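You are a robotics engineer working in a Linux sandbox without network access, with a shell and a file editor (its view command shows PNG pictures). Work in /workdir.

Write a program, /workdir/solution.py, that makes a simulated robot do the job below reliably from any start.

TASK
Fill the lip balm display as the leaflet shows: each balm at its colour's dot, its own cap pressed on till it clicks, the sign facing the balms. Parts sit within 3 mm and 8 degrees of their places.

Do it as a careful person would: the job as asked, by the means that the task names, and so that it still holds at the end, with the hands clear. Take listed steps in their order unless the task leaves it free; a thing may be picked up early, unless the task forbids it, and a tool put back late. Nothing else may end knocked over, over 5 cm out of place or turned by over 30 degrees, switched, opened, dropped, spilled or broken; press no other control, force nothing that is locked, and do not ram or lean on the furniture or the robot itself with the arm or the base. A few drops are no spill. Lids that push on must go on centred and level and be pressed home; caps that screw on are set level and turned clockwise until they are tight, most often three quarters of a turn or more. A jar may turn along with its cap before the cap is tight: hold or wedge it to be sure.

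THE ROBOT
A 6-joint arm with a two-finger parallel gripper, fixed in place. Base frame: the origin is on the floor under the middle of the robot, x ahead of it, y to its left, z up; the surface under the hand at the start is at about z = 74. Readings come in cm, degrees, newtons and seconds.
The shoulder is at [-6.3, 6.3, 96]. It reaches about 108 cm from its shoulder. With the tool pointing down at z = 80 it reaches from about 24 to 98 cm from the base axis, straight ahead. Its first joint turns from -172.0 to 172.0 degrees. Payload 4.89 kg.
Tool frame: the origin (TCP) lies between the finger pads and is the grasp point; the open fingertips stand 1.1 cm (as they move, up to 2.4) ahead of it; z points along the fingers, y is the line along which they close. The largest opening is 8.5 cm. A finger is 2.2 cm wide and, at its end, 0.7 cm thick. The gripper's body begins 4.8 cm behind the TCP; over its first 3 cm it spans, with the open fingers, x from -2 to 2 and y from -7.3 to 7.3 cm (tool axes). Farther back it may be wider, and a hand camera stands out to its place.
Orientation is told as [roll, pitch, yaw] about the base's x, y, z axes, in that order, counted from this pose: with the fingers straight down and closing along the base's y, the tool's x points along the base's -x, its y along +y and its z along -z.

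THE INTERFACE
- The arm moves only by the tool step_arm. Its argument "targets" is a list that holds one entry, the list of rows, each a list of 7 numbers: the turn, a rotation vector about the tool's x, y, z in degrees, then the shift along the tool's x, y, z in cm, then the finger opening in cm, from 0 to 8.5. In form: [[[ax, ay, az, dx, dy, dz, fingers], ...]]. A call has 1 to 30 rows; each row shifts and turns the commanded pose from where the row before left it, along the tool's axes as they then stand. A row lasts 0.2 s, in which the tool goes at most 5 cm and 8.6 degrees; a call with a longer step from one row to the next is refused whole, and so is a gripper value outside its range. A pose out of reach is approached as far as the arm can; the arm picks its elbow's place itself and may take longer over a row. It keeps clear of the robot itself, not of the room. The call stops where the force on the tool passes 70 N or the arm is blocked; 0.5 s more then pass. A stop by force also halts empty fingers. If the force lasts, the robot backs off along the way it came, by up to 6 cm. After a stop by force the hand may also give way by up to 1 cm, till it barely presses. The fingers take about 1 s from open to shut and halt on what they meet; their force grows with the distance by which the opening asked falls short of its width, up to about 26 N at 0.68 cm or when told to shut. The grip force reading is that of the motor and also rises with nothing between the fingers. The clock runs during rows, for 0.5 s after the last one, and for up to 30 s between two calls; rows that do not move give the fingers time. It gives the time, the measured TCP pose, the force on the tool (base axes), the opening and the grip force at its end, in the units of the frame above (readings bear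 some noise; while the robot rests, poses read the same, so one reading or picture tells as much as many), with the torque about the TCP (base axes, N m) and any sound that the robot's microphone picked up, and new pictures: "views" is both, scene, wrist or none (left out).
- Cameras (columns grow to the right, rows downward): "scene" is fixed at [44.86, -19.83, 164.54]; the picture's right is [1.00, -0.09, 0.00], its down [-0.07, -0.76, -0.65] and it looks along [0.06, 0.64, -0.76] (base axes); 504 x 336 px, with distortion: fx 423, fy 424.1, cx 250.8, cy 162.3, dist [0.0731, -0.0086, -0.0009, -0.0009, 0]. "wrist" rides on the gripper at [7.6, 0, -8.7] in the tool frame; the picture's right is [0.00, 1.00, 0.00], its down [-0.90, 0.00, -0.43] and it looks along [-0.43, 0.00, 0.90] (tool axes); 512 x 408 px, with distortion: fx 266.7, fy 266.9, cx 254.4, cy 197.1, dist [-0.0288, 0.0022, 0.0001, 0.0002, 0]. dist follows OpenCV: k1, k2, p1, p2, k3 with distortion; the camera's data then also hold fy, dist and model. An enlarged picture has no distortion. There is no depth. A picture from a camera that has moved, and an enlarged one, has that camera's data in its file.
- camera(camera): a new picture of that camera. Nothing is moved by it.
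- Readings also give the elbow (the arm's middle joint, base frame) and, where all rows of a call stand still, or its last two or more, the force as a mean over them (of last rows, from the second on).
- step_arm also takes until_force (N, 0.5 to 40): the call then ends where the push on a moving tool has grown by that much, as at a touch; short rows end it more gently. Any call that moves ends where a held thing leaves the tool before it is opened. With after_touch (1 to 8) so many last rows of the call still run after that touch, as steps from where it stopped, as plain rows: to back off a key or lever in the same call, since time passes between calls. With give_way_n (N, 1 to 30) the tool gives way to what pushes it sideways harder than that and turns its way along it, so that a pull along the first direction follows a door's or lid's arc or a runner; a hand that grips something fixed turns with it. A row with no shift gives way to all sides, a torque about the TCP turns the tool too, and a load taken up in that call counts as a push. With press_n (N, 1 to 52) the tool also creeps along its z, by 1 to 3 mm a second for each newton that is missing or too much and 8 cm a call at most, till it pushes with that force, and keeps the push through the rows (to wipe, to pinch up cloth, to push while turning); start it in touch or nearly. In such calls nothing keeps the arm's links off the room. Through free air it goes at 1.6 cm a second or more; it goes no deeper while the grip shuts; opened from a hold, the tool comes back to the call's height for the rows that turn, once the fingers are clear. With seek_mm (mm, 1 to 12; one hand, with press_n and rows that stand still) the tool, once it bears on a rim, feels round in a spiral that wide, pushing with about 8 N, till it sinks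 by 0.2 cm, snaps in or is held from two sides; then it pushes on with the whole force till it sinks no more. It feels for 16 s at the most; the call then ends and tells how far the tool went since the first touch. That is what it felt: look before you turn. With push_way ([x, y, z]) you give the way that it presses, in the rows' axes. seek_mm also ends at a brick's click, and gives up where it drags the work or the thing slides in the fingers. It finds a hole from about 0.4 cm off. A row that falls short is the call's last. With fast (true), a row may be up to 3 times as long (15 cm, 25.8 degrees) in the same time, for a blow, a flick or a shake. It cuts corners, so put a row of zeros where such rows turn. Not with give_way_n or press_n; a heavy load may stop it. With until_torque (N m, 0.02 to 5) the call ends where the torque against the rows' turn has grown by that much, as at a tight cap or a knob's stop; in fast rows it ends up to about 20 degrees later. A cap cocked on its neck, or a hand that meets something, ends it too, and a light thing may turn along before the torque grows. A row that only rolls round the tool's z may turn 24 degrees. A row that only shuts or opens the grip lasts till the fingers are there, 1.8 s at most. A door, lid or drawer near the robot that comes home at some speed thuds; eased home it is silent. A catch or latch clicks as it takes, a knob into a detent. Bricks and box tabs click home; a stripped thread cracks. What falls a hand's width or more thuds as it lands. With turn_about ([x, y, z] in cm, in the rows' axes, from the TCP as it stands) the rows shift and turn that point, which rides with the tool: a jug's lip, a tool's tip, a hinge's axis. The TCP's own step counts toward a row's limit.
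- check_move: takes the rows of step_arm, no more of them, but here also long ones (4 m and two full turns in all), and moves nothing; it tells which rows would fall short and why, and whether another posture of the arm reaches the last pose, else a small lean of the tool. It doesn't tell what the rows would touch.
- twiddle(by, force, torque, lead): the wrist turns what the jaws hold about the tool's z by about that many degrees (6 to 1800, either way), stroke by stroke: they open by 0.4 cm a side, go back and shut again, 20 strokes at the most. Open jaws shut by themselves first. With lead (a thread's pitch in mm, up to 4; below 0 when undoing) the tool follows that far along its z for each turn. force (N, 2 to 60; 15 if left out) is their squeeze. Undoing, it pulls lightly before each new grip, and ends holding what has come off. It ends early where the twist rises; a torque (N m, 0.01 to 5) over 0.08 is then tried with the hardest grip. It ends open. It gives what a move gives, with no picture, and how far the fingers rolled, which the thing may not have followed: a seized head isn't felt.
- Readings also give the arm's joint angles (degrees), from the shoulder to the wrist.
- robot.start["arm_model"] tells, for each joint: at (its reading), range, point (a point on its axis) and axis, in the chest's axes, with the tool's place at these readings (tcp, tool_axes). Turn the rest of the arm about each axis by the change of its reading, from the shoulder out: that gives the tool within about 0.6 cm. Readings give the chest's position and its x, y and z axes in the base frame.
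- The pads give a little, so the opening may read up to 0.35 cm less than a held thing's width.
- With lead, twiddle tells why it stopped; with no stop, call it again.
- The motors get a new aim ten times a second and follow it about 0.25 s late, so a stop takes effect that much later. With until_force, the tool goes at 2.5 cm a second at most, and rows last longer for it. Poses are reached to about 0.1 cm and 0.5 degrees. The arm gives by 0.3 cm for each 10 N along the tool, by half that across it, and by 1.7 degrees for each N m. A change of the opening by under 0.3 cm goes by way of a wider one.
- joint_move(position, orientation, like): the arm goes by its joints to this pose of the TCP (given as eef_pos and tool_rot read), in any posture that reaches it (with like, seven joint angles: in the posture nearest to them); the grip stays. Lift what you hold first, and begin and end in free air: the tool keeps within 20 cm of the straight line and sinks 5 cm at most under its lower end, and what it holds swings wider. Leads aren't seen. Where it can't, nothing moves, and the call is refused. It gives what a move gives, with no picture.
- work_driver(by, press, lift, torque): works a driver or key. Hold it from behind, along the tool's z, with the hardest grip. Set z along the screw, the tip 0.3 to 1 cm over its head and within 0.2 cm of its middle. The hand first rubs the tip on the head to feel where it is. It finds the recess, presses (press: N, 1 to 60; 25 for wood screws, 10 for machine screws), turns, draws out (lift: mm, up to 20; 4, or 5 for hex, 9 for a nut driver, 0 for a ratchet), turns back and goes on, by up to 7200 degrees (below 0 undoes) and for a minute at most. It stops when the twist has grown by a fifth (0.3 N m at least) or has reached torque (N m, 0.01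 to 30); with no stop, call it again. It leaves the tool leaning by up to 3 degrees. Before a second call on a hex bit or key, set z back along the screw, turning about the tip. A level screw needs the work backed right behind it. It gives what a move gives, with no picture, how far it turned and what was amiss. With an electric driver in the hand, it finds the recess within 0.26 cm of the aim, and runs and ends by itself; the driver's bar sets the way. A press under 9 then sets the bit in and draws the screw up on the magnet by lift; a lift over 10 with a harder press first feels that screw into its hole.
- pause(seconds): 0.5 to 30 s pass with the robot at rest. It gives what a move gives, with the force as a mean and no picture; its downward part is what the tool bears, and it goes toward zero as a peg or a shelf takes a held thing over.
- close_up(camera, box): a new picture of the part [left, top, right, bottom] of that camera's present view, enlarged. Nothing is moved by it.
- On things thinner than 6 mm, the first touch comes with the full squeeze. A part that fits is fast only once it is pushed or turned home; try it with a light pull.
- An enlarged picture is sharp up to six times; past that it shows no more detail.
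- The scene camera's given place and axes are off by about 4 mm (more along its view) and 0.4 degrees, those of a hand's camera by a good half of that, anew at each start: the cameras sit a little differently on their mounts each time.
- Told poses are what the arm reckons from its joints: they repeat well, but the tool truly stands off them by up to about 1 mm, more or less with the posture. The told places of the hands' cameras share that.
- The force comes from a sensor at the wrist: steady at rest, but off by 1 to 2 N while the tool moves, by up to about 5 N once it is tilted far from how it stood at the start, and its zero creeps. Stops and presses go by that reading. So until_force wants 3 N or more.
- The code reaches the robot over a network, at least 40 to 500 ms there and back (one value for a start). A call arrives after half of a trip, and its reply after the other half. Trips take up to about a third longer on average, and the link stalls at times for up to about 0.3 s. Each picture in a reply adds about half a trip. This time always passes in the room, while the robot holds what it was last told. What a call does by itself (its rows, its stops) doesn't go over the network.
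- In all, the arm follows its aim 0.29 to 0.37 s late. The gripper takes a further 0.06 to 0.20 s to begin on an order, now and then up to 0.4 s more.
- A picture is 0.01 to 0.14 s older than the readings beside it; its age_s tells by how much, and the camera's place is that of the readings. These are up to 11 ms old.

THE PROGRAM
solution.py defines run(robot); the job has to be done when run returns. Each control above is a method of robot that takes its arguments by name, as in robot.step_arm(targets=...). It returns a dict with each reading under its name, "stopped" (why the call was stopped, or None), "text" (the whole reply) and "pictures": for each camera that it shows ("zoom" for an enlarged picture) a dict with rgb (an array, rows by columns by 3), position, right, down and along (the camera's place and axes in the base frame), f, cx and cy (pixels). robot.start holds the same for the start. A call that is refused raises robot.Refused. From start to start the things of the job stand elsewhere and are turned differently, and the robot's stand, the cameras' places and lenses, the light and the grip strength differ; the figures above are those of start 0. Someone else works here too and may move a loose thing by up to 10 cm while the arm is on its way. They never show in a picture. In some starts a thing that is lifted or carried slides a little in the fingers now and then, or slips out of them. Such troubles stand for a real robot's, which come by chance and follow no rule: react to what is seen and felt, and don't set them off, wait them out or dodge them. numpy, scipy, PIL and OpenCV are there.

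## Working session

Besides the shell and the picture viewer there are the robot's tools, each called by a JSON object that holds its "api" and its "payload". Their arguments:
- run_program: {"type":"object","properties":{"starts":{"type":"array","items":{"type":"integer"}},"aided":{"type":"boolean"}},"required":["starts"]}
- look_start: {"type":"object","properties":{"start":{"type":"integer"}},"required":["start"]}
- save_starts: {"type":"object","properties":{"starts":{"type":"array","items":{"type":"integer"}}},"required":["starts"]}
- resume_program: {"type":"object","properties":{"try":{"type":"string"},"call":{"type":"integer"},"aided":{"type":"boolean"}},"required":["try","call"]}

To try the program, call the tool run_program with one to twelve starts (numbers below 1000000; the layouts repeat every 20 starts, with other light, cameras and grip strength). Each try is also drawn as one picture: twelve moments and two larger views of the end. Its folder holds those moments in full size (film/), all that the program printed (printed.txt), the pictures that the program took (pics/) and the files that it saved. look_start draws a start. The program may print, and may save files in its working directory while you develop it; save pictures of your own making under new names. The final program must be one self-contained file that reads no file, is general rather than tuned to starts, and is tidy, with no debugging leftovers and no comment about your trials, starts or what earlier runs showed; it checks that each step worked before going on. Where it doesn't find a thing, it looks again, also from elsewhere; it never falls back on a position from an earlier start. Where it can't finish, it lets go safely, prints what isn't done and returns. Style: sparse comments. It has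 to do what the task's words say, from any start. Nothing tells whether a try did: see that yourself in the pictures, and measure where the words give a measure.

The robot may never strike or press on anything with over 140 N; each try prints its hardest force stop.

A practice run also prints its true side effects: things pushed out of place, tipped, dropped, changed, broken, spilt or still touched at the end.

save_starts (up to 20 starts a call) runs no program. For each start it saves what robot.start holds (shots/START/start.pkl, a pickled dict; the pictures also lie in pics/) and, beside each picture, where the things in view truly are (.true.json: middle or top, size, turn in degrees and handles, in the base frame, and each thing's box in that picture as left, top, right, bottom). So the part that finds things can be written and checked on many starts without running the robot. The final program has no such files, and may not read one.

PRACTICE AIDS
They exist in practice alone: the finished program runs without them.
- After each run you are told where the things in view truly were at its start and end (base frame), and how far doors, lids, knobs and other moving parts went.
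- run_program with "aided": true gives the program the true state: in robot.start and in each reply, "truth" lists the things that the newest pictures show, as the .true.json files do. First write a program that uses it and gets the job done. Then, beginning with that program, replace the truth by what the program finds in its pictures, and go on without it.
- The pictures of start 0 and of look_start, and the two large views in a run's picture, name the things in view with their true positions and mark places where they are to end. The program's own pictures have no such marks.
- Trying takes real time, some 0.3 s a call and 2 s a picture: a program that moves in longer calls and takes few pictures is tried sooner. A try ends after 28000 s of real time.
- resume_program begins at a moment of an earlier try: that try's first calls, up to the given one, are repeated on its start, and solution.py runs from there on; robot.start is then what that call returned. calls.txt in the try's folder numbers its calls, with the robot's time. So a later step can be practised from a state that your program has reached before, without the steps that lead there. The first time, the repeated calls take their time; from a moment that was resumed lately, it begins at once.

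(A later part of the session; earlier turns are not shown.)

```bash
cd /workdir && wc -l dev/*.py && cat dev/p1_geometry.py
```

```text
   19 dev/col0.py
   35 dev/collect.py
   19 dev/g0.py
   54 dev/lib0.py
   30 dev/load.py
   24 dev/mat0.py
  240 dev/p1_geometry.py
  247 dev/p2_vision.py
  118 dev/p3_arm.py
  145 dev/p4_world.py
  146 dev/p5_find.py
   22 dev/rec.py
    7 dev/t1.py
   40 dev/t2.py
   30 dev/t3.py
   40 dev/t4.py
   11 dev/t_kin.py
    8 dev/t_mat.py
    8 dev/tile.py
 1243 total
"""Fills the lip balm display: balms into the block, caps onto the balms, then the sign."""
from collections import namedtuple
from functools import lru_cache
from itertools import combinations, product

import cv2
import numpy as np
from scipy.optimize import least_squares
from scipy.spatial.transform import Rotation

# Lengths are in cm, angles in degrees, forces in N.
COLOURS = ('red', 'orange', 'yellow', 'green', 'blue', 'purple')
# Middle hue, half width in hue, least saturation.
PAINTS = {'red': (2, 12, .52), 'orange': (25, 10, .64), 'yellow': (46, 10, .58),
          'green': (122, 34, .32), 'blue': (220, 20, .34), 'purple': (288, 34, .27)}
# Round parts as (from, to, radius, is it coloured), from the foot up.
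PROFILES = {'balm': ((.04, .7, .79, False), (.7, 5., .8, True), (5., 6.33, .655, False)),
            'cap': ((.03, 1.97, .85, True),)}
LENGTH = {'balm': 6.4, 'cap': 2.}
RADIUS = {'balm': .8, 'cap': .85}
NECK_FOOT = 5.
PAINTED = {'balm': (.7, 5.), 'cap': (.03, 1.97)}
# The block's frame lies in the middle of its top, with x from the red dot to the purple one.
HOLE_X = dict(zip(COLOURS, (-10., -6., -2., 2., 6., 10.)))
HOLE_Y, HOLE_RADIUS, DOT_Y, DOT_RADIUS = -.8, .865, -2.9, .55
SLOT_Y, SLOT_HALF, SOCKET_DEPTH, BLOCK_HEIGHT = 2.9, (9.06, .255), 1.8, 3.
MAT_HALF, MAT_HEIGHT = (40., 9.), .6
DESK_X, DESK_Y = (-60., 60.), (-35.5, 19.)
SIGN_HALF = np.array([9., .2, 5.])
TABLE_GUESS = 74.

X, Y, Z = np.eye(3)
TOOL_DOWN = np.diag([-1., 1., -1.])
Solid = namedtuple('Solid', 'pose half is_round paint')


class Trouble(Exception):
    """A step did not work; it may be tried again."""


# ---------------------------------------------------------------- geometry

def norm(v):
    return np.linalg.norm(v, axis=-1)


def unit(v):
    v = np.asarray(v, float)
    return v / np.maximum(norm(v), 1e-12)[..., None]


def wrap(degrees):
    return (degrees + 180) % 360 - 180


def heading(v):
    return np.degrees(np.arctan2(v[1], v[0]))


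def angle(a, b):
    return np.degrees(np.arccos(np.clip(unit(a) @ unit(b), -1, 1)))


def turn(axis, degrees):
    return cv2.Rodrigues(unit(axis) * np.radians(degrees))[0]


def pose(origin=(0, 0, 0), axes=None):
    T = np.eye(4)
    T[:3, 3] = origin
    if axes is not None:
        T[:3, :3] = axes
    return T


def inverse(T):
    return pose(-T[:3, :3].T @ T[:3, 3], T[:3, :3].T)


def apply(T, points):
    return np.asarray(points, float) @ T[:3, :3].T + T[:3, 3]


def shifted(T, by):
    return pose(T[:3, 3] + by, T[:3, :3])


def twist(values):
    return pose(values[:3], cv2.Rodrigues(np.asarray(values[3:], float))[0])


def along(origin, axis):
    """A frame with this z and a level y."""
    z = unit(axis)
    y = unit(np.cross(Z, z)) if abs(z[2]) < .99999 else Y
    return pose(origin, np.column_stack([np.cross(y, z), y, z]))


def tool_axes(yaw, tilt=0., roll=0.):
    """Fingers down, swung by tilt toward the heading yaw; the camera is then on the upper side for tilt < 0."""
    return turn(Z, yaw) @ turn(Y, -tilt) @ turn(X, roll) @ TOOL_DOWN


def tool_angles(T):
    roll, pitch, yaw = Rotation.from_matrix(T[:3, :3] @ TOOL_DOWN).as_euler('xyz', degrees=True)
    return np.array([yaw, -pitch, roll])


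def box(xs, ys, zs, paint=None):
    ends = np.array([xs, ys, zs], float)
    return Solid(pose(ends.mean(1)), abs(ends[:, 1] - ends[:, 0]) / 2, False, paint)


def cylinder(x, y, low, high, radius, paint=None):
    return Solid(pose((x, y, (low + high) / 2)), np.array([radius, radius, (high - low) / 2]), True, paint)


def placed(T, solids):
    return [s._replace(pose=T @ s.pose) for s in solids]


def distance(solid, points):
    q = abs((points - solid.pose[:3, 3]) @ solid.pose[:3, :3])
    if solid.is_round:
        q = np.stack([np.hypot(q[..., 0], q[..., 1]), q[..., 2]], -1) - solid.half[1:]
    else:
        q = q - solid.half
    return norm(np.maximum(q, 0)) + np.minimum(q.max(-1), 0)


def ray_depth(solid, origin, rays):
    o = (origin - solid.pose[:3, 3]) @ solid.pose[:3, :3]
    d = rays @ solid.pose[:3, :3] + 1e-12
    a, b = (-solid.half - o) / d, (solid.half - o) / d
    near, far = np.minimum(a, b).max(-1), np.maximum(a, b).min(-1)
    if solid.is_round:
        dd, od = (d[..., :2] ** 2).sum(-1), d[..., :2] @ o[:2]
        square = od ** 2 - dd * (o[:2] @ o[:2] - solid.half[0] ** 2)
        root = np.sqrt(np.maximum(square, 0))
        near = np.maximum(near, (-od - root) / dd)
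        far = np.where(square > 0, np.minimum(far, (-od + root) / dd), -np.inf)
    return np.where((near <= far) & (near > 0), near, np.inf)


def first_hit(solids, origin, rays):
    """For each ray, the index of the first solid met (-1 for none) and its distance."""
    if not solids:
        return np.full(rays.shape[:-1], -1), np.full(rays.shape[:-1], np.inf)
    depths = np.array([ray_depth(s, origin, rays) for s in solids])
    nearest = depths.min(0)
    return np.where(np.isfinite(nearest), depths.argmin(0), -1), nearest


# ---------------------------------------------------------------- shapes

def part_solids(kind, colour):
    if kind == 'sign':
        return [Solid(pose((0, 0, SIGN_HALF[2])), SIGN_HALF, False, 'print')]
    return [cylinder(0, 0, low, high, r, colour if painted else None) for low, high, r, painted in PROFILES[kind]]


def block_marks():
    skin = (-.002, .002)
    dots = [cylinder(x, DOT_Y, *skin, DOT_RADIUS, colour) for colour, x in HOLE_X.items()]
    holes = [cylinder(x, HOLE_Y, *skin, HOLE_RADIUS, 'dark') for x in HOLE_X.values()]
    dx, dy = SLOT_HALF
    return dots + holes + [box((-dx, dx), (SLOT_Y - dy, SLOT_Y + dy), skin, 'dark')]


BLOCK_BODY = box((-12.5, 12.5), (-4, 4), (-BLOCK_HEIGHT, 0))
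# The fixed things, in the mat's frame: x along the desk, y toward the wall, z from the desk's top.
DESK = box((-150, 150), (DESK_Y[0], 60), (-6, 0))
MAT = box((-MAT_HALF[0], MAT_HALF[0]), (-MAT_HALF[1], MAT_HALF[1]), (-1, MAT_HEIGHT))
RACKS = [box((-39, -15.8), ys, (0, 2.2)) for ys in ((-4.2, -.8), (1.6, 5.))]
HOLDERS = [box((x - .6, x + .6), (2.8, 5.2), (0, 3.6)) for x in (20.2, 32.8)]
SIGN_HOME = pose((26.5, 4., MAT_HEIGHT))
LEAFLET = placed(pose((0, 9.6, 0), turn(X, -14)), [box((-27, 24), (0, 6), (0, 31.5), 'print')])
WALLS = [box((-150, 150), (DESK_Y[1], 60), (-80, 150)), box((59, 150), (-80, 60), (-80, 150)),
         box((54, 150), (-80, 60), (16, 26)), box((10, 150), (-3, 60), (46, 70))]


def tip_ahead(width):
    return -3.3 + np.sqrt(5.7 ** 2 - max(width / 2 - .55, 0) ** 2)


def hand_solids(width):
    half, tip = width / 2, tip_ahead(width)
    solids = [box((-1.9, 1.9), (-4.2, 4.2), (-10, -4.8))]
    for side in (-1, 1):
        for x, ys, zs in ((1.1, (half, half + .72), (tip - 3.75, tip)),
                          (.8, (half + .7, half + 1.35), (tip - 4.2, tip - .55)),
                          (1.6, (half, half + 3.1), (tip - 6, tip - 3.75)),
                          (1.9, (.4, min(half + 4.3, 7.3)), (-5.6, tip - 5.2)),
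                          (1.9, (.4, max(half + 3.1, 6.6)), (-9.6, -5.5))):
            solids.append(box((-x, x), side * np.array(ys), zs))
    return solids


def ball_grid(xs, ys, zs, radius):
    return np.array([(x, y, z, radius) for x, y, z in product(xs, ys, zs)])


@lru_cache(None)
def hand_balls(width):
    """Balls (x, y, z, radius) that fill the hand; those away from the fingers include a margin."""
    half, tip = width / 2, tip_ahead(width)
    finger = [ball_grid((-1.1, -.55, 0, .55, 1.1), (half, half + .72), (tip,), 0),
              ball_grid((-.75, -.25, .25, .75), (half + .36,), tip - np.arange(.36, 3.8, .5), .37),
              ball_grid((-.42, .42), (half + 1,), tip - np.arange(.95, 4.2, .6), .42),
              ball_grid((-.7, .7), half + np.array([1, 1.7, 2.4]), (tip - 4.8,), 1.1)]
    knuckle, elbow = np.array([half + 2.3, tip - 4.9]), np.array([5.4 + .07 * width, -6.9 - .2 * width])
    for y, z in np.linspace(knuckle, elbow, 5)[1:]:
        finger.append(ball_grid((-.6, .6), (y, .6 * y, .25 * y), (z,), 1.6))
    finger = np.vstack(finger)
    return np.vstack([finger, finger * (1, -1, 1, 1),
                      ball_grid((0,), (0,), np.arange(-12.5, -24, -2.5), 4.6),
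                      ball_grid((-1.9, 1.9), (-1.9, 1.9), (-10.5,), 1.8),
                      ball_grid((-4.2,), (-.8, .8), (-9.2, -11.3), 1.9),
                      [(8.1, 0, -10.1, 2.8), (5.3, 0, -11.6, 1.6)]])


def part_balls(kind):
    if kind == 'sign':
        return ball_grid(np.linspace(-8.8, 8.8, 19), (0,), np.linspace(.2, 9.8, 9), .25)
    r = RADIUS[kind]
    return ball_grid((0,), (0,), np.linspace(r, LENGTH[kind] - r, 7), r)


def moved_balls(T, balls):
    return np.column_stack([apply(T, balls[:, :3]), balls[:, 3]])


def clearance(balls, solids):
    middle = balls[:, :3].mean(0)
    spread = (norm(balls[:, :3] - middle) + balls[:, 3]).max()
    gap = 9.
    for s in solids:
        if norm(s.pose[:3, 3] - middle) - norm(s.half) - spread < gap:
            gap = min(gap, (distance(s, balls[:, :3]) - balls[:, 3]).min())
    return gap
```

```bash
cd /workdir && cat dev/p2_vision.py dev/p3_arm.py
```

```text
# ---------------------------------------------------------------- pictures

Blob = namedtuple('Blob', 'colour middle outline area cut')
Fit = namedtuple('Fit', 'pose share count error')
BEARINGS = np.array([(np.cos(a), np.sin(a)) for a in np.arange(24) * np.pi / 12])


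class View:
    """A picture, its camera, and the solids that stood in the way."""

    def __init__(self, picture, mount_error=None, blockers=()):
        self.rgb = picture.get('rgb')
        self.told = pose(picture['position'], np.column_stack([picture[k] for k in ('right', 'down', 'along')]))
        self.pose = self.told if mount_error is None else self.told @ mount_error
        self.focal = np.array([picture['f'], picture.get('fy', picture['f'])])
        self.centre = np.array([picture['cx'], picture['cy']])
        self.dist = np.array(picture.get('dist', np.zeros(5)), float)
        self.size = np.array(self.rgb.shape[1::-1])
        self.blockers = list(blockers)
        self.maps = {}

    @property
    def eye(self):
        return self.pose[:3, 3]

    def distortion(self, xy):
        k1, k2, p1, p2, _ = self.dist
        x, y = xy[..., 0], xy[..., 1]
        rr = np.minimum(x * x + y * y, 3)
        radial = k1 * rr + k2 * rr * rr
        return np.stack([x * radial + 2 * p1 * x * y + p2 * (rr + 2 * x * x),
                         y * radial + p1 * (rr + 2 * y * y) + 2 * p2 * x * y], -1)

    def project(self, points):
        q = (np.asarray(points, float) - self.eye) @ self.pose[:3, :3]
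        xy = q[..., :2] / np.maximum(q[..., 2:], 1e-3)
        return self.centre + self.focal * (xy + self.distortion(xy) if self.dist.any() else xy)

    def rays(self, pixels):
        xy = seen = (np.asarray(pixels, float) - self.centre) / self.focal
        for _ in range(4 if self.dist.any() else 0):
            xy = seen - self.distortion(xy)
        return unit(np.concatenate([xy, np.ones_like(xy[..., :1])], -1) @ self.pose[:3, :3].T)

    def at_height(self, pixel, z):
        ray = self.rays(pixel)
        return self.eye + ray * (z - self.eye[2]) / min(ray[2], -1e-3)

    def scale(self, point):
        """Pixels for each cm at this point."""
        return self.focal[0] / max((point - self.eye) @ self.pose[:3, 2], 1.)

    def inside(self, pixels, border=0.):
        return ((pixels >= border) & (pixels <= self.size - 1 - border)).all(-1)

    def shows(self, points, solids=(), border=4.):
        offsets = np.asarray(points, float) - self.eye
        _, depth = first_hit(self.blockers + list(solids), self.eye, unit(offsets))
        return self.inside(self.project(points), border) & (depth > norm(offsets) - .05)

    def map(self, name):
        """The smoothed picture ('rgb'), its darkness, its greenness, or how well it matches a paint."""
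        if name not in self.maps:
            if name == 'rgb':
                made = cv2.GaussianBlur(self.rgb.astype(np.float32) / 255, (0, 0), .7)
            elif name == 'hsv':
                made = cv2.cvtColor(self.map('rgb'), cv2.COLOR_RGB2HSV)
            elif name == 'dark':
                made = -np.log(self.map('rgb').mean(-1) + .02)
            elif name == 'greenness':
                made = np.log((self.map('rgb')[..., 1] + .05) / (self.map('rgb')[..., 0] + .05))
            else:
                hue, width, least = PAINTS[name]
                h, s, v = cv2.split(self.map('hsv'))
                made = (np.clip((width - abs(wrap(h - hue))) / 6 + .5, 0, 1) * np.clip((s - least) / .2 + .5, 0, 1)
                        * np.clip((s * v - .03) / .04, 0, 1))
            self.maps[name] = made.astype(np.float32)
        return self.maps[name]

    def sample(self, name, pixels):
        pixels = np.asarray(pixels, np.float32)
        grid = pixels.reshape(len(pixels), -1, 2)
        values = cv2.remap(self.map(name), grid, None, cv2.INTER_LINEAR, borderMode=cv2.BORDER_REPLICATE)
        return values.reshape(pixels.shape[:-1] + values.shape[2:])

    def blobs(self, colour, scale):
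        """Patches of a paint; pieces that lettering splits are joined."""
        mask = (self.map(colour) > .5).astype(np.uint8)
        speck, join = 1 + 2 * int(.04 * scale), 3 + 2 * int(.12 * scale)
        mask = cv2.morphologyEx(mask, cv2.MORPH_OPEN, np.ones((speck, speck), np.uint8))
        mask = cv2.morphologyEx(mask, cv2.MORPH_CLOSE, cv2.getStructuringElement(cv2.MORPH_ELLIPSE, (join, join)))
        found = []
        for outline in cv2.findContours(mask, cv2.RETR_EXTERNAL, cv2.CHAIN_APPROX_NONE)[0]:
            hull = cv2.convexHull(outline)
            moments = cv2.moments(hull)
            if moments['m00'] < max(5, .1 * scale ** 2):
                continue
            hull = hull[:, 0].astype(float)
            middle = np.array([moments['m10'], moments['m01']]) / moments['m00']
            around = middle + (hull - middle) + 3 * unit(hull - middle)
            hidden = first_hit(self.blockers, self.eye, self.rays(around))[0] >= 0
            cut = hidden.any() or not self.inside(around).all()
            found.append(Blob(colour, middle, (hull @ BEARINGS.T).max(0) + .5, moments['m00'], cut))
        return found


# ---------------------------------------------------------------- fitting shapes to edges

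def edge_points(solid, eye):
    """Points on the rims and flanks of a solid, and the edges' directions there."""
    a, b, c = solid.half
    points, ways = [], []
    if solid.is_round:
        t = np.arange(32) * np.pi / 16
        for z in (-c, c) if c > .01 else (c,):
            points.append(np.column_stack([a * np.cos(t), a * np.sin(t), np.full(32, z)]))
            ways.append(np.column_stack([-np.sin(t), np.cos(t), np.zeros(32)]))
        e = apply(inverse(solid.pose), eye)
        if c > .01 and norm(e[:2]) > a:
            n = int(12 * c) + 2
            for side in (-1, 1):
                t = np.arctan2(e[1], e[0]) + side * np.arccos(a / norm(e[:2]))
                points.append(np.column_stack([np.full(n, a * np.cos(t)), np.full(n, a * np.sin(t)),
                                               np.linspace(.08 - c, c - .08, n)]))
                ways.append(np.tile(Z, (n, 1)))
    else:
        for k in range(3):
            n = int(np.clip(5 * solid.half[k], 4, 30)) if solid.half[k] > .01 else 0
            for i, j in product((-1, 1), (-1, 1) if c > .01 or k == 1 else (1,)):
                line = np.column_stack([np.linspace(-1, 1, n + 2)[1:-1], np.full(n, i), np.full(n, j)])
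                points.append(np.roll(line, k, 1) * solid.half)
                ways.append(np.tile(np.eye(3)[k], (n, 1)))
    return apply(solid.pose, np.vstack(points)), np.vstack(ways) @ solid.pose[:3, :3].T


def visible_edges(view, solids, others):
    """Yields, for each paint, the points where it ends in the picture, with their outward normals."""
    others = view.blockers + list(others)
    paints = np.array([s.paint or '' for s in solids] + [''])
    for paint in sorted(set(paints) - {''}):
        made = [edge_points(s, view.eye) for s in solids if s.paint == paint or not s.paint]
        points, ways = np.vstack([m[0] for m in made]), np.vstack([m[1] for m in made])
        pixels = view.project(points)
        keep = view.inside(pixels, 6)
        points, pixels, ways = points[keep], pixels[keep], ways[keep]
        if not len(points):
            continue
        normals = unit(view.project(points + .01 * ways) - pixels)[:, ::-1] * (1, -1)
        scale = view.scale(points.mean(0))
        steps = np.array([-.1, -.006, .006, .1])[:, None, None] * scale * normals
        rays = view.rays(pixels + steps)
        met = paints[first_hit(solids, view.eye, rays)[0]] == paint
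        clear = (first_hit(others, view.eye, rays[[0, 3]])[1] > norm(points - view.eye) + .1).all(0)
        keep = clear & (met[1] != met[2]) & (met[0] == met[1]) & (met[2] == met[3])
        if keep.any():
            yield paint, points[keep], (normals * np.where(met[1], 1, -1)[:, None])[keep]


def edge_offsets(view, paint, points, normals, reach):
    """How far along each normal (pixels) the picture's edge lies, and whether there is one."""
    scale = view.scale(points.mean(0))
    span, gap = int(max(3, reach * scale)), int(np.clip(.05 * scale, 2, 4))
    steps = np.arange(-span - gap, span + gap + 1.)
    lines = view.project(points)[:, None] + steps[:, None] * normals[:, None]
    slope = norm(np.gradient(view.sample('rgb', lines), axis=1))[:, gap:-gap]
    if paint == 'print':
        drop = np.clip(slope / .03, 0, 1)
    else:
        match = view.sample(paint, lines)
        drop = np.clip(match[:, :-2 * gap] - match[:, 2 * gap:], 0, 1)
    steps = steps[gap:-gap]
    strength = np.sqrt(slope) * np.minimum(drop, .6) * np.exp(-.7 * (steps / span) ** 2)
    peaks = (slope[:, 1:-1] >= slope[:, :-2]) & (slope[:, 1:-1] >= slope[:, 2:])
    best = 1 + (strength[:, 1:-1] * peaks).argmax(1)
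    rows = np.arange(len(points))
    before, top, after = (slope[rows, best + k] for k in (-1, 0, 1))
    fine = np.clip(.5 * (before - after) / np.minimum(before - 2 * top + after, -1e-9), -.5, .5)
    return steps[best] + fine, peaks[rows, best - 1] & (drop[rows, best] > .2) & (top > .008)


def fit_edges(views, solids, start, spread, others=(), reaches=(.4, .25, .15, .1, .1), prior=None):
    """Moves the solids from start until their edges meet the pictures' edges.

    spread is how far the pose may be from the prior: three shifts and three turns in its own frame.
    """
    prior = start if prior is None else prior
    stiffness = np.diag(1 / np.r_[spread[:3], np.radians(spread[3:])] ** 2)
    T, misses, total = start, np.zeros(0), 0
    for reach in reaches:
        rows, misses, total = [], [], 0
        for view in views:
            for paint, points, normals in visible_edges(view, placed(T, solids), others):
                offsets, good = edge_offsets(view, paint, points, normals, reach)
                total += len(points)
                points, normals, offsets = points[good], normals[good], offsets[good]
                if not len(points):
                    continue
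                own, pixels = apply(inverse(T), points), view.project(points)
                scale = view.scale(points.mean(0))
                slopes = [((view.project(apply(T @ twist(1e-4 * k), own)) - pixels) * normals).sum(1)
                          for k in np.eye(6)]
                noise = max(.02, .6 / scale)
                rows.append(np.column_stack(slopes) / (1e-4 * scale * noise))
                misses.append(offsets / (scale * noise))
        if not rows:
            return Fit(T, 0., total, 9.)
        rows, misses = np.vstack(rows), np.concatenate(misses)
        drift = inverse(prior) @ T
        drift = np.r_[drift[:3, 3], cv2.Rodrigues(drift[:3, :3])[0].ravel()]
        step = np.zeros(6)
        for width in np.geomspace(max(1.2, 20 * reach), max(1.2, 6 * reach), 6):
            weights = .25 / (1 + ((misses - rows @ step) / width) ** 2) ** 2
            step = np.linalg.solve(rows.T * weights @ rows + stiffness, rows.T * weights @ misses - stiffness @ drift)
        T, misses = T @ twist(step), misses - rows @ step
    return Fit(T, (abs(misses) < 1.6).sum() / total, total, np.minimum(abs(misses), 3).mean())


def fit_mat(views, centre, yaw, search, yaw_search):
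    """The place (x, y, yaw) of the rectangle that is greener than what surrounds it, and how clearly so."""
    cell, half = .25, 55 + search
    axis = np.arange(-half, half, cell)
    ground = np.stack(np.broadcast_arrays(centre[0] + axis[:, None], centre[1] + axis, centre[2]), -1)
    a, b = MAT_HALF
    edge = np.array([(x, s * b, 0, s) for x in np.linspace(3 - a, a - 3, 26) for s in (-1, 1)]
                    + [(s * a, y, s, 0) for y in np.linspace(2 - b, b - 2, 9) for s in (-1, 1)])
    plans = []
    for view in views:
        green = view.sample('greenness', view.project(ground))
        plans.append(np.where(view.shows(ground), green, np.nan))
    best, step, yaw_step, score = np.array([0., 0., yaw]), min(2., search / 3), min(4., yaw_search / 3), 0.
    while step > .05:
        shifts = np.arange(-search, search + 1e-6, step)
        shifts = best[:2] + np.stack(np.meshgrid(shifts, shifts), -1).reshape(-1, 1, 2)
        tries = []
        for a in best[2] + np.arange(-yaw_search, yaw_search + 1e-6, yaw_step):
            spin, gap = turn(Z, a)[:2, :2].T, max(.5, 1.3 * step)
            inner, outer = (np.clip(np.rint((shifts + (edge[:, :2] + s * gap * edge[:, 2:]) @ spin + half) / cell),
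                                    0, len(axis) - 1).astype(int) for s in (-1, 1))
            rises = [p[inner[..., 0], inner[..., 1]] - p[outer[..., 0], outer[..., 1]] for p in plans]
            scores = sum(np.nansum(np.clip(r, -.08, .08) * (abs(r) < .22), 1) for r in rises) / len(edge)
            tries.append((scores.max(), *shifts[scores.argmax(), 0], a))
        score, *best = max(tries)
        best = np.array(best)
        search, yaw_search, step, yaw_step = 1.5 * step, 1.5 * yaw_step, step / 2, yaw_step / 2
    return centre[:2] + best[:2], best[2], score


# ---------------------------------------------------------------- the arm

class Kinematics:
    """The elbow-up, wrist-down posture of the arm, with sizes from the robot's own model."""

    def __init__(self, start):
        model = start['arm_model']
        points = np.array(model['point']) + start['chest position']
        side = unit(model['axis'][1])
        flat = lambda v: v - side * (v @ side)
        self.base, self.side_step = points[0], (points[6] - points[0]) @ side
        self.upper, self.fore = norm(flat(points[3] - points[1])), norm(flat(points[4] - points[3]))
        axis = unit(model['axis'][5])
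        self.wrist_step = abs((points[6] - points[5]) @ axis)
        wrist = points[5] + axis * ((points[6] - points[5]) @ axis)
        self.hand = norm(np.array(model['tcp']) + start['chest position'] - wrist)

    def solve(self, T):
        """The last joint's angle and balls that fill the arm, or None out of reach."""
        wrist = T[:3, 3] - self.hand * T[:3, 2]
        offset = wrist - self.base
        if norm(offset[:2]) < 27:
            return None
        swing = np.arctan2(offset[1], offset[0]) - np.arcsin(self.side_step / norm(offset[:2]))
        out, side = np.array([np.cos(swing), np.sin(swing), 0]), np.array([-np.sin(swing), np.cos(swing), 0])
        link = unit(np.cross(T[:3, 2], side))
        bend = wrist - self.wrist_step * link
        end = bend - (self.side_step - .7) * side
        reach = np.array([(end - self.base) @ out, end[2] - self.base[2]])
        span = norm(reach)
        if not 22 < span < self.upper + self.fore - 1. or abs(T[:3, 2] @ side) > .9:
            return None
        lift = np.arctan2(reach[1], reach[0]) + np.arccos(
            (self.upper ** 2 + span ** 2 - self.fore ** 2) / (2 * self.upper * span))
        elbow = self.base + self.upper * (np.cos(lift) * out + np.sin(lift) * Z)
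        roll = np.degrees(np.arctan2(link @ T[:3, 1], -link @ T[:3, 0]))
        fold = wrap(np.degrees(np.arctan2(-(end - elbow)[2], (end - elbow) @ out) + np.arctan2(link[2], link @ out)))
        if abs(roll) > 168 or fold > 125:
            return None
        middles = np.vstack([wrist, bend, (bend + end) / 2, np.linspace(end, elbow, 6)])
        return roll, np.column_stack([middles, np.full(len(middles), 7.)]), np.degrees(swing)


class Arm:
    """Moves the hand along straight lines and keeps track of the commanded pose."""

    def __init__(self, robot):
        self.robot, self.reading = robot, robot.start
        self.kinematics = Kinematics(robot.start)
        self.aim, self.opening = self.pose, 8.5
        self.sounds = []

    @property
    def pose(self):
        roll, pitch, yaw = self.reading['tool_rot']
        return pose(self.reading['eef_pos'], tool_axes(yaw, -pitch, roll))

    @property
    def width(self):
        return self.reading['width']

    @property
    def force(self):
        return np.array(self.reading.get('mean force', self.reading['force']))

    def angles(self, T):
        """Yaw, tilt and roll, with the yaw on the turn that the last joint can reach."""
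        angles, solved = tool_angles(T), self.kinematics.solve(T)
        near = heading(T[:3, 3]) - 12 if solved is None else solved[2] - solved[0]
        angles[0] = near + wrap(angles[0] - near)
        return angles

    def between(self, start, goal, shares):
        first, last = self.angles(start), self.angles(goal)
        if np.allclose(start[:3, :3], goal[:3, :3], atol=1e-6):
            last = first
        return [pose(start[:3, 3] + s * (goal[:3, 3] - start[:3, 3]), tool_axes(*(first + s * (last - first))))
                for s in shares]

    def steps_needed(self, start, goal, stride, swing):
        same = np.allclose(start[:3, :3], goal[:3, :3], atol=1e-6)
        turned = 0 if same else norm(self.angles(goal) - self.angles(start))
        return max(1, int(np.ceil(max(norm(goal[:3, 3] - start[:3, 3]) / stride, turned / swing))))

    def send(self, rows, **options):
        self.reading = self.robot.step_arm(targets=[[[float(v) for v in row] for row in rows]], **options)
        if self.reading.get('heard'):
            self.sounds.append(str(self.reading['heard']))
        if self.reading['stopped']:
            self.aim = self.pose
        return self.reading['stopped']

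    def line(self, goal, stride=4., **options):
        """Goes straight to goal, gently at both ends; returns why it stopped short, or None."""
        count = self.steps_needed(self.aim, goal, stride, 1.8 * stride if stride > 1 else 3.)
        paces = np.ones(count) if count < 3 or stride < 1 else np.r_[.3, .7, np.ones(count - 1), .7, .3]
        poses = [self.aim] + self.between(self.aim, goal, np.cumsum(paces) / paces.sum())
        for first in range(0, len(paces), 29):
            chain = poses[first:first + 30]
            steps = [inverse(a) @ b for a, b in zip(chain, chain[1:])]
            rows = [[*Rotation.from_matrix(s[:3, :3]).as_rotvec(degrees=True).round(5), *s[:3, 3], self.opening]
                    for s in steps]
            self.aim = chain[-1]
            stopped = self.send(rows + [[0, 0, 0, 0, 0, 0, self.opening]], **options)
            if stopped:
                return stopped
        return None

    def grip(self, opening):
        if opening != self.opening:
            self.opening = opening
            self.send([[0, 0, 0, 0, 0, 0, opening]])

    def rest(self):
        self.send([[0, 0, 0, 0, 0, 0, self.opening]] * 3)
        return self.force
```

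```bash
cd /workdir && cat dev/p4_world.py dev/p5_find.py
```

```text
# ---------------------------------------------------------------- the desk and moving about it

class Desk:
    """What is known of the desk: the mat's and the block's poses, and where each part is."""

    def __init__(self):
        self.mat = self.block = None
        self.loose = {}
        self.fitted = {}

    @property
    def height(self):
        return self.mat[2, 3]

    def on_mat(self, x, y, z=0.):
        return apply(self.mat, (x, y, z))

    def part_pose(self, part):
        return self.block @ self.fitted[part] if part in self.fitted else self.loose[part]

    def supports(self):
        block = [] if self.block is None else placed(self.block, [BLOCK_BODY])
        return placed(self.mat, [DESK, MAT] + RACKS) + block

    def part_solids(self, skip=()):
        parts = [p for p in list(self.loose) + list(self.fitted) if p not in skip]
        return [s for p in parts for s in placed(self.part_pose(p), part_solids(*p))]

    def solids(self, skip=()):
        return self.supports() + placed(self.mat, HOLDERS + LEAFLET + WALLS) + self.part_solids(skip)

    def floor_under(self, point):
        top = np.array([point[0], point[1], self.height + 20])
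        depth = first_hit(self.supports(), top, -Z[None])[1][0]
        return top[2] - depth if np.isfinite(depth) else self.height


class Hand:
    """Plans and makes moves that keep the hand, its load and the arm clear of the desk's things."""

    def __init__(self, robot, desk):
        self.robot, self.desk, self.arm = robot, desk, Arm(robot)
        self.mount_error = np.eye(4)
        wrist = robot.start['pictures']['wrist']
        self.lens = View(wrist)
        self.mount = inverse(self.arm.pose) @ self.lens.told
        self.load = None

    def span(self):
        return round(max(self.arm.width, self.arm.opening), 1)

    def gap(self, T, solids, width=None, load=None):
        solved = self.arm.kinematics.solve(T)
        if solved is None:
            return -9.
        gap = min(clearance(moved_balls(T, hand_balls(width or self.span())), solids), clearance(solved[1], solids))
        if load and gap > 0:
            gap = min(gap, clearance(moved_balls(T @ load[1], part_balls(load[0][0])), solids))
        return gap

    def is_free(self, corners, solids, need, width=None, load=None):
        if any(self.gap(T, solids, width, load) < need for T in corners):
            return False
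        for start, goal in zip(corners, corners[1:]):
            count = self.arm.steps_needed(start, goal, 1.5, 6.)
            shares = sorted(np.arange(1, count) / count, key=lambda s: round(s * count) % 4)
            if any(self.gap(T, solids, width, load) < need for T in self.arm.between(start, goal, shares)):
                return False
        return True

    def lowest(self, T):
        balls = moved_balls(T, hand_balls(self.span()))
        if self.load:
            balls = np.vstack([balls, moved_balls(T @ self.load[1], part_balls(self.load[0][0]))])
        return (balls[:, 2] - balls[:, 3]).min()

    def route(self, goal):
        """Corners of a free way to goal: straight if that is short, else up, across and down."""
        start, solids = self.arm.aim, self.desk.solids()
        ends = [self.gap(T, solids, load=self.load) for T in (start, goal)]
        need = [min(1.5, gap - .1) for gap in ends]
        if ends[1] < 0:
            return None
        if (norm((goal - start)[:2, 3]) < 6 and self.arm.steps_needed(start, goal, 99, 45) < 2
                and self.is_free([start, goal], solids, min(need), load=self.load)):
            return [goal]
        hub = self.desk.mat[:3, 1] * 45
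        for pull, rise in sorted(product((0, 4, 8, 14, 22), (0, 3, 6, 10, 16)), key=sum):
            ups = []
            for T in (start, goal):
                lift = max(0, self.desk.height + 10 + rise - self.lowest(T))
                inward = (hub - T[:3, 3]) * (1, 1, 0)
                ups.append(shifted(T, lift * Z + unit(inward) * min(pull, norm(inward))))
            if (self.is_free([start, ups[0]], solids, need[0], load=self.load)
                    and self.is_free([ups[1], goal], solids, need[1], load=self.load)
                    and self.is_free(ups, solids, 1.5, load=self.load)):
                return ups + [goal]
        return None

    def travel(self, goal, route=None):
        route = route or self.route(goal)
        if route is None:
            raise Trouble('no free way for the hand')
        for corner in route:
            if not np.allclose(corner, self.arm.aim, atol=1e-4):
                stopped = self.arm.line(corner, 3. if self.load else 4.5)
                if stopped:
                    raise Trouble(stopped)

    def travel_to_first(self, goals):
        for goal in goals:
            route = self.route(goal)
            if route:
                self.travel(goal, route)
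                return goal
        raise Trouble('no pose within reach')

    def view_poses(self, target, spot, choices, skip=()):
        """Those (yaw, tilt) choices that put target at spot in the tool's frame, with a free sight of it."""
        solids, screens = self.desk.solids(), self.desk.solids(skip)
        for yaw, tilt in choices:
            axes = tool_axes(yaw, tilt)
            T = pose(target - axes @ spot, axes)
            sight = target - (T @ self.mount)[:3, 3]
            depth = first_hit(screens, target - sight, unit(sight)[None])[1][0]
            if depth > norm(sight) - .7 and self.gap(T, solids, load=self.load) > 1:
                yield T

    def snap(self, points=None, margin=1.):
        """A wrist picture, enlarged about these points if any are given."""
        if points is None:
            reply, name = self.robot.camera(camera='wrist'), 'wrist'
        else:
            self.lens.pose = self.arm.pose @ self.mount @ self.mount_error
            points = np.reshape(points, (-1, 3))
            pixels, size = self.lens.project(points), self.lens.size
            low, high = pixels.min(0), pixels.max(0)
            share = ((high - low + 2 * margin * self.lens.scale(points.mean(0))) / size).max()
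            extent = np.clip(share, 1 / 6, 1) * size
            corner = np.clip((low + high - extent) / 2, 0, size - extent)
            frame = [int(v) for v in np.r_[corner, corner + extent]]
            reply, name = self.robot.close_up(camera='wrist', box=frame), 'zoom'
        return View(reply['pictures'][name], self.mount_error, placed(self.arm.pose, hand_solids(self.arm.width)))


# ---------------------------------------------------------------- finding things

Guess = namedtuple('Guess', 'error kind pose')
LOOSE_SPREAD = np.array([1, 1, 1, 20, 20, .01])
BLOCK_SPREAD = np.array([1, 1, 1, 3, 3, 3.])
WIDE_REACHES = (.8, .6, .4, .25, .15, .1, .1)
CIRCLE = np.column_stack([BEARINGS, np.zeros(len(BEARINGS))])


def middle_of(kind, T):
    return apply(T, (0, 0, SIGN_HALF[2] if kind == 'sign' else LENGTH[kind] / 2))


def turned_over(kind, T):
    """The same coloured stretch, with foot and top exchanged."""
    return T @ pose((0, 0, sum(PAINTED[kind])), turn(Y, 180))


def guess_block(views, z):
    """Block poses that would explain the coloured dots in the pictures, likeliest first."""
    dots = []
    for view in views:
        for colour in COLOURS:
            for blob in view.blobs(colour, view.scale(view.at_height(view.centre, z))):
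                point = view.at_height(blob.middle, z)
                slant = abs(unit(point - view.eye)[2])
                if .2 < blob.area / view.scale(point) ** 2 / slant < 1.7 and not blob.cut:
                    dots.append((HOLE_X[colour], point))
    found = []
    for (xa, a), (xb, b) in combinations(dots, 2):
        if xa != xb and abs(norm(b - a) / abs(xb - xa) - 1) < .12:
            way = unit((b - a) * (xb - xa))
            near = [(x, p) for x, p in dots if norm(a + (x - xa) * way - p) < 1]
            axes = turn(Z, heading(way))
            origin = np.mean([p - axes @ (x, DOT_Y, 0) for x, p in near], 0)
            found.append((len({x for x, _ in near}), abs(xb - xa), pose(origin, axes)))
    return [T for count, _, T in sorted(found, key=lambda f: f[:2], reverse=True) if count >= 3]


def calibrate(views, block_poses):
    """The error of the camera's mount that makes the block stand still from view to view."""
    marks = np.array([(x, y, 0) for x in HOLE_X.values() for y in (DOT_Y, HOLE_Y, SLOT_Y)])
    seen = [view.project(apply(T, marks)) for view, T in zip(views, block_poses)]

    def misses(x):
        points, parts = apply(block_poses[0] @ twist(x[:6]), marks), [x[6:9] / 3, x[9:] * 20]
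        for view, pixels in zip(views, seen):
            view.pose = view.told @ twist(x[6:])
            parts.append((view.project(points) - pixels).ravel() / (.25 * view.scale(points.mean(0))))
        return np.concatenate(parts)

    x = least_squares(misses, np.zeros(12), x_scale=[1, 1, 1, .05, .05, .05] * 2).x
    error = .25 * np.sqrt(np.mean(misses(x)[6:] ** 2))
    return twist(x[6:]), block_poses[0] @ twist(x[:6]), error


def guess_part(view, blob, kind, desk):
    """Standing and lying poses of a part that would give this patch, best first."""
    (low, high), radius = PAINTED[kind], RADIUS[kind]
    rims = np.vstack([CIRCLE * radius + Z * s for s in (low, high)])
    supports, found = desk.supports(), []
    for axis in [Z] + [turn(Z, a) @ X for a in range(0, 180, 10)]:
        lift = (low + high) / 2 if axis[2] else radius
        last = None
        for floors in (supports[:2], supports):
            pixel = blob.middle
            for _ in range(2):
                ray = view.rays(pixel)
                depth = first_hit(floors, view.eye - lift * Z, ray[None])[1][0]
                if not np.isfinite(depth):
                    return []
                centre = view.eye + depth * ray
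                T = along(centre - axis * (low + high) / 2, axis)
                miss = blob.outline - (view.project(apply(T, rims)) @ BEARINGS.T).max(0)
                shift = 2 * miss @ BEARINGS / len(BEARINGS)
                pixel = pixel + shift
            if last is None or abs(depth - last) > .1:
                miss = miss - BEARINGS @ shift
                miss -= np.clip(miss.mean(), -.7, .7)
                found.append(Guess(np.sqrt(np.mean(miss ** 2)) / view.scale(centre) + .02 * (last is not None), kind, T))
            last = depth
    return sorted(found, key=lambda g: g.error)


def sightings(view, colour, desk):
    """For each patch of this colour that could be a loose part, the guesses at it."""
    fixed = desk.part_solids(skip=[p for p in desk.loose if p[0] != 'sign']) + placed(desk.mat, HOLDERS + LEAFLET)
    dots = [] if desk.block is None else placed(desk.block, block_marks())
    own = [s._replace(half=s.half + .25) for s in fixed + dots if s.paint == colour]
    found = []
    for blob in view.blobs(colour, view.scale(view.at_height(view.centre, desk.height))):
        point = view.at_height(blob.middle, desk.height + 1)
        x, y, _ = apply(inverse(desk.mat), point)
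        size = blob.area / view.scale(point) ** 2
        if not (DESK_X[0] < x < DESK_X[1] and DESK_Y[0] < y < DESK_Y[1] + 4 and .9 < size < 16):
            continue
        if first_hit(own, view.eye, view.rays(blob.middle[None]))[0][0] >= 0 and size < 2.2:
            continue
        guesses = [g._replace(error=g.error + .1 * blob.cut) for kind in ('balm', 'cap')
                   for g in guess_part(view, blob, kind, desk)[:3]]
        guesses = [g for g in guesses if g.error < .4 and view.shows(middle_of(g.kind, g.pose)[None], fixed, 0)[0]
                   and clearance(moved_balls(g.pose, part_balls(g.kind)), fixed) > -.6]
        if guesses:
            found.append(sorted(guesses, key=lambda g: g.error))
    return found


def likeliest(kind, sighted, taken=()):
    """The guess that the most pictures agree with, away from the places that are taken."""
    guesses = []
    for options in sighted:
        own = [g for g in options if g.kind == kind]
        if own and all(norm((middle_of(kind, own[0].pose) - p)[:2]) > 1.5 for p in taken):
            guesses.append(own[0]._replace(error=2 * own[0].error - options[0].error))
    places = [middle_of(kind, g.pose) for g in guesses]
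    votes = [sum(1 / (.08 + h.error) for h, q in zip(guesses, places) if norm(p - q) < 1.5) - g.error
             for g, p in zip(guesses, places)]
    return guesses[int(np.argmax(votes))] if guesses else None


def white_outline(views, T, others):
    """How sharp the pictures are where a balm in this pose would have its white foot and neck."""
    solids = [s._replace(paint=None if s.paint else 'print') for s in placed(T, part_solids('balm', 'red'))]
    slopes = [np.zeros(1)]
    for view in views:
        for _, points, normals in visible_edges(view, solids, others):
            s = apply(inverse(T), points)[:, 2]
            keep = (abs(s - PAINTED['balm'][0]) > .1) & (abs(s - PAINTED['balm'][1]) > .1)
            span = int(.07 * view.scale(points[0])) + 1
            lines = view.project(points)[:, None] + np.arange(-span, span + 1.)[:, None] * normals[:, None]
            light = np.log(view.sample('rgb', lines) + .05)
            slopes.append(np.minimum(norm(np.gradient(light, axis=1)).max(1), .12)[keep])
    return np.concatenate(slopes).mean()


def hollowness(view, T):
    """How uneven the end of a cap that faces the camera is, or None if it cannot be seen well."""
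    facing = unit(view.eye - middle_of('cap', T)) @ T[:3, 2]
    rings = np.array([CIRCLE * r + Z * (LENGTH['cap'] if facing > 0 else 0) for r in (.15, .35, .52, .6, .73)])
    points = apply(T, rings)
    if abs(facing) < .3 or not view.shows(points).all():
        return None
    light = view.sample('dark', view.project(points))
    return abs(light[4] - light[3]).mean() + light[:4].std()
```

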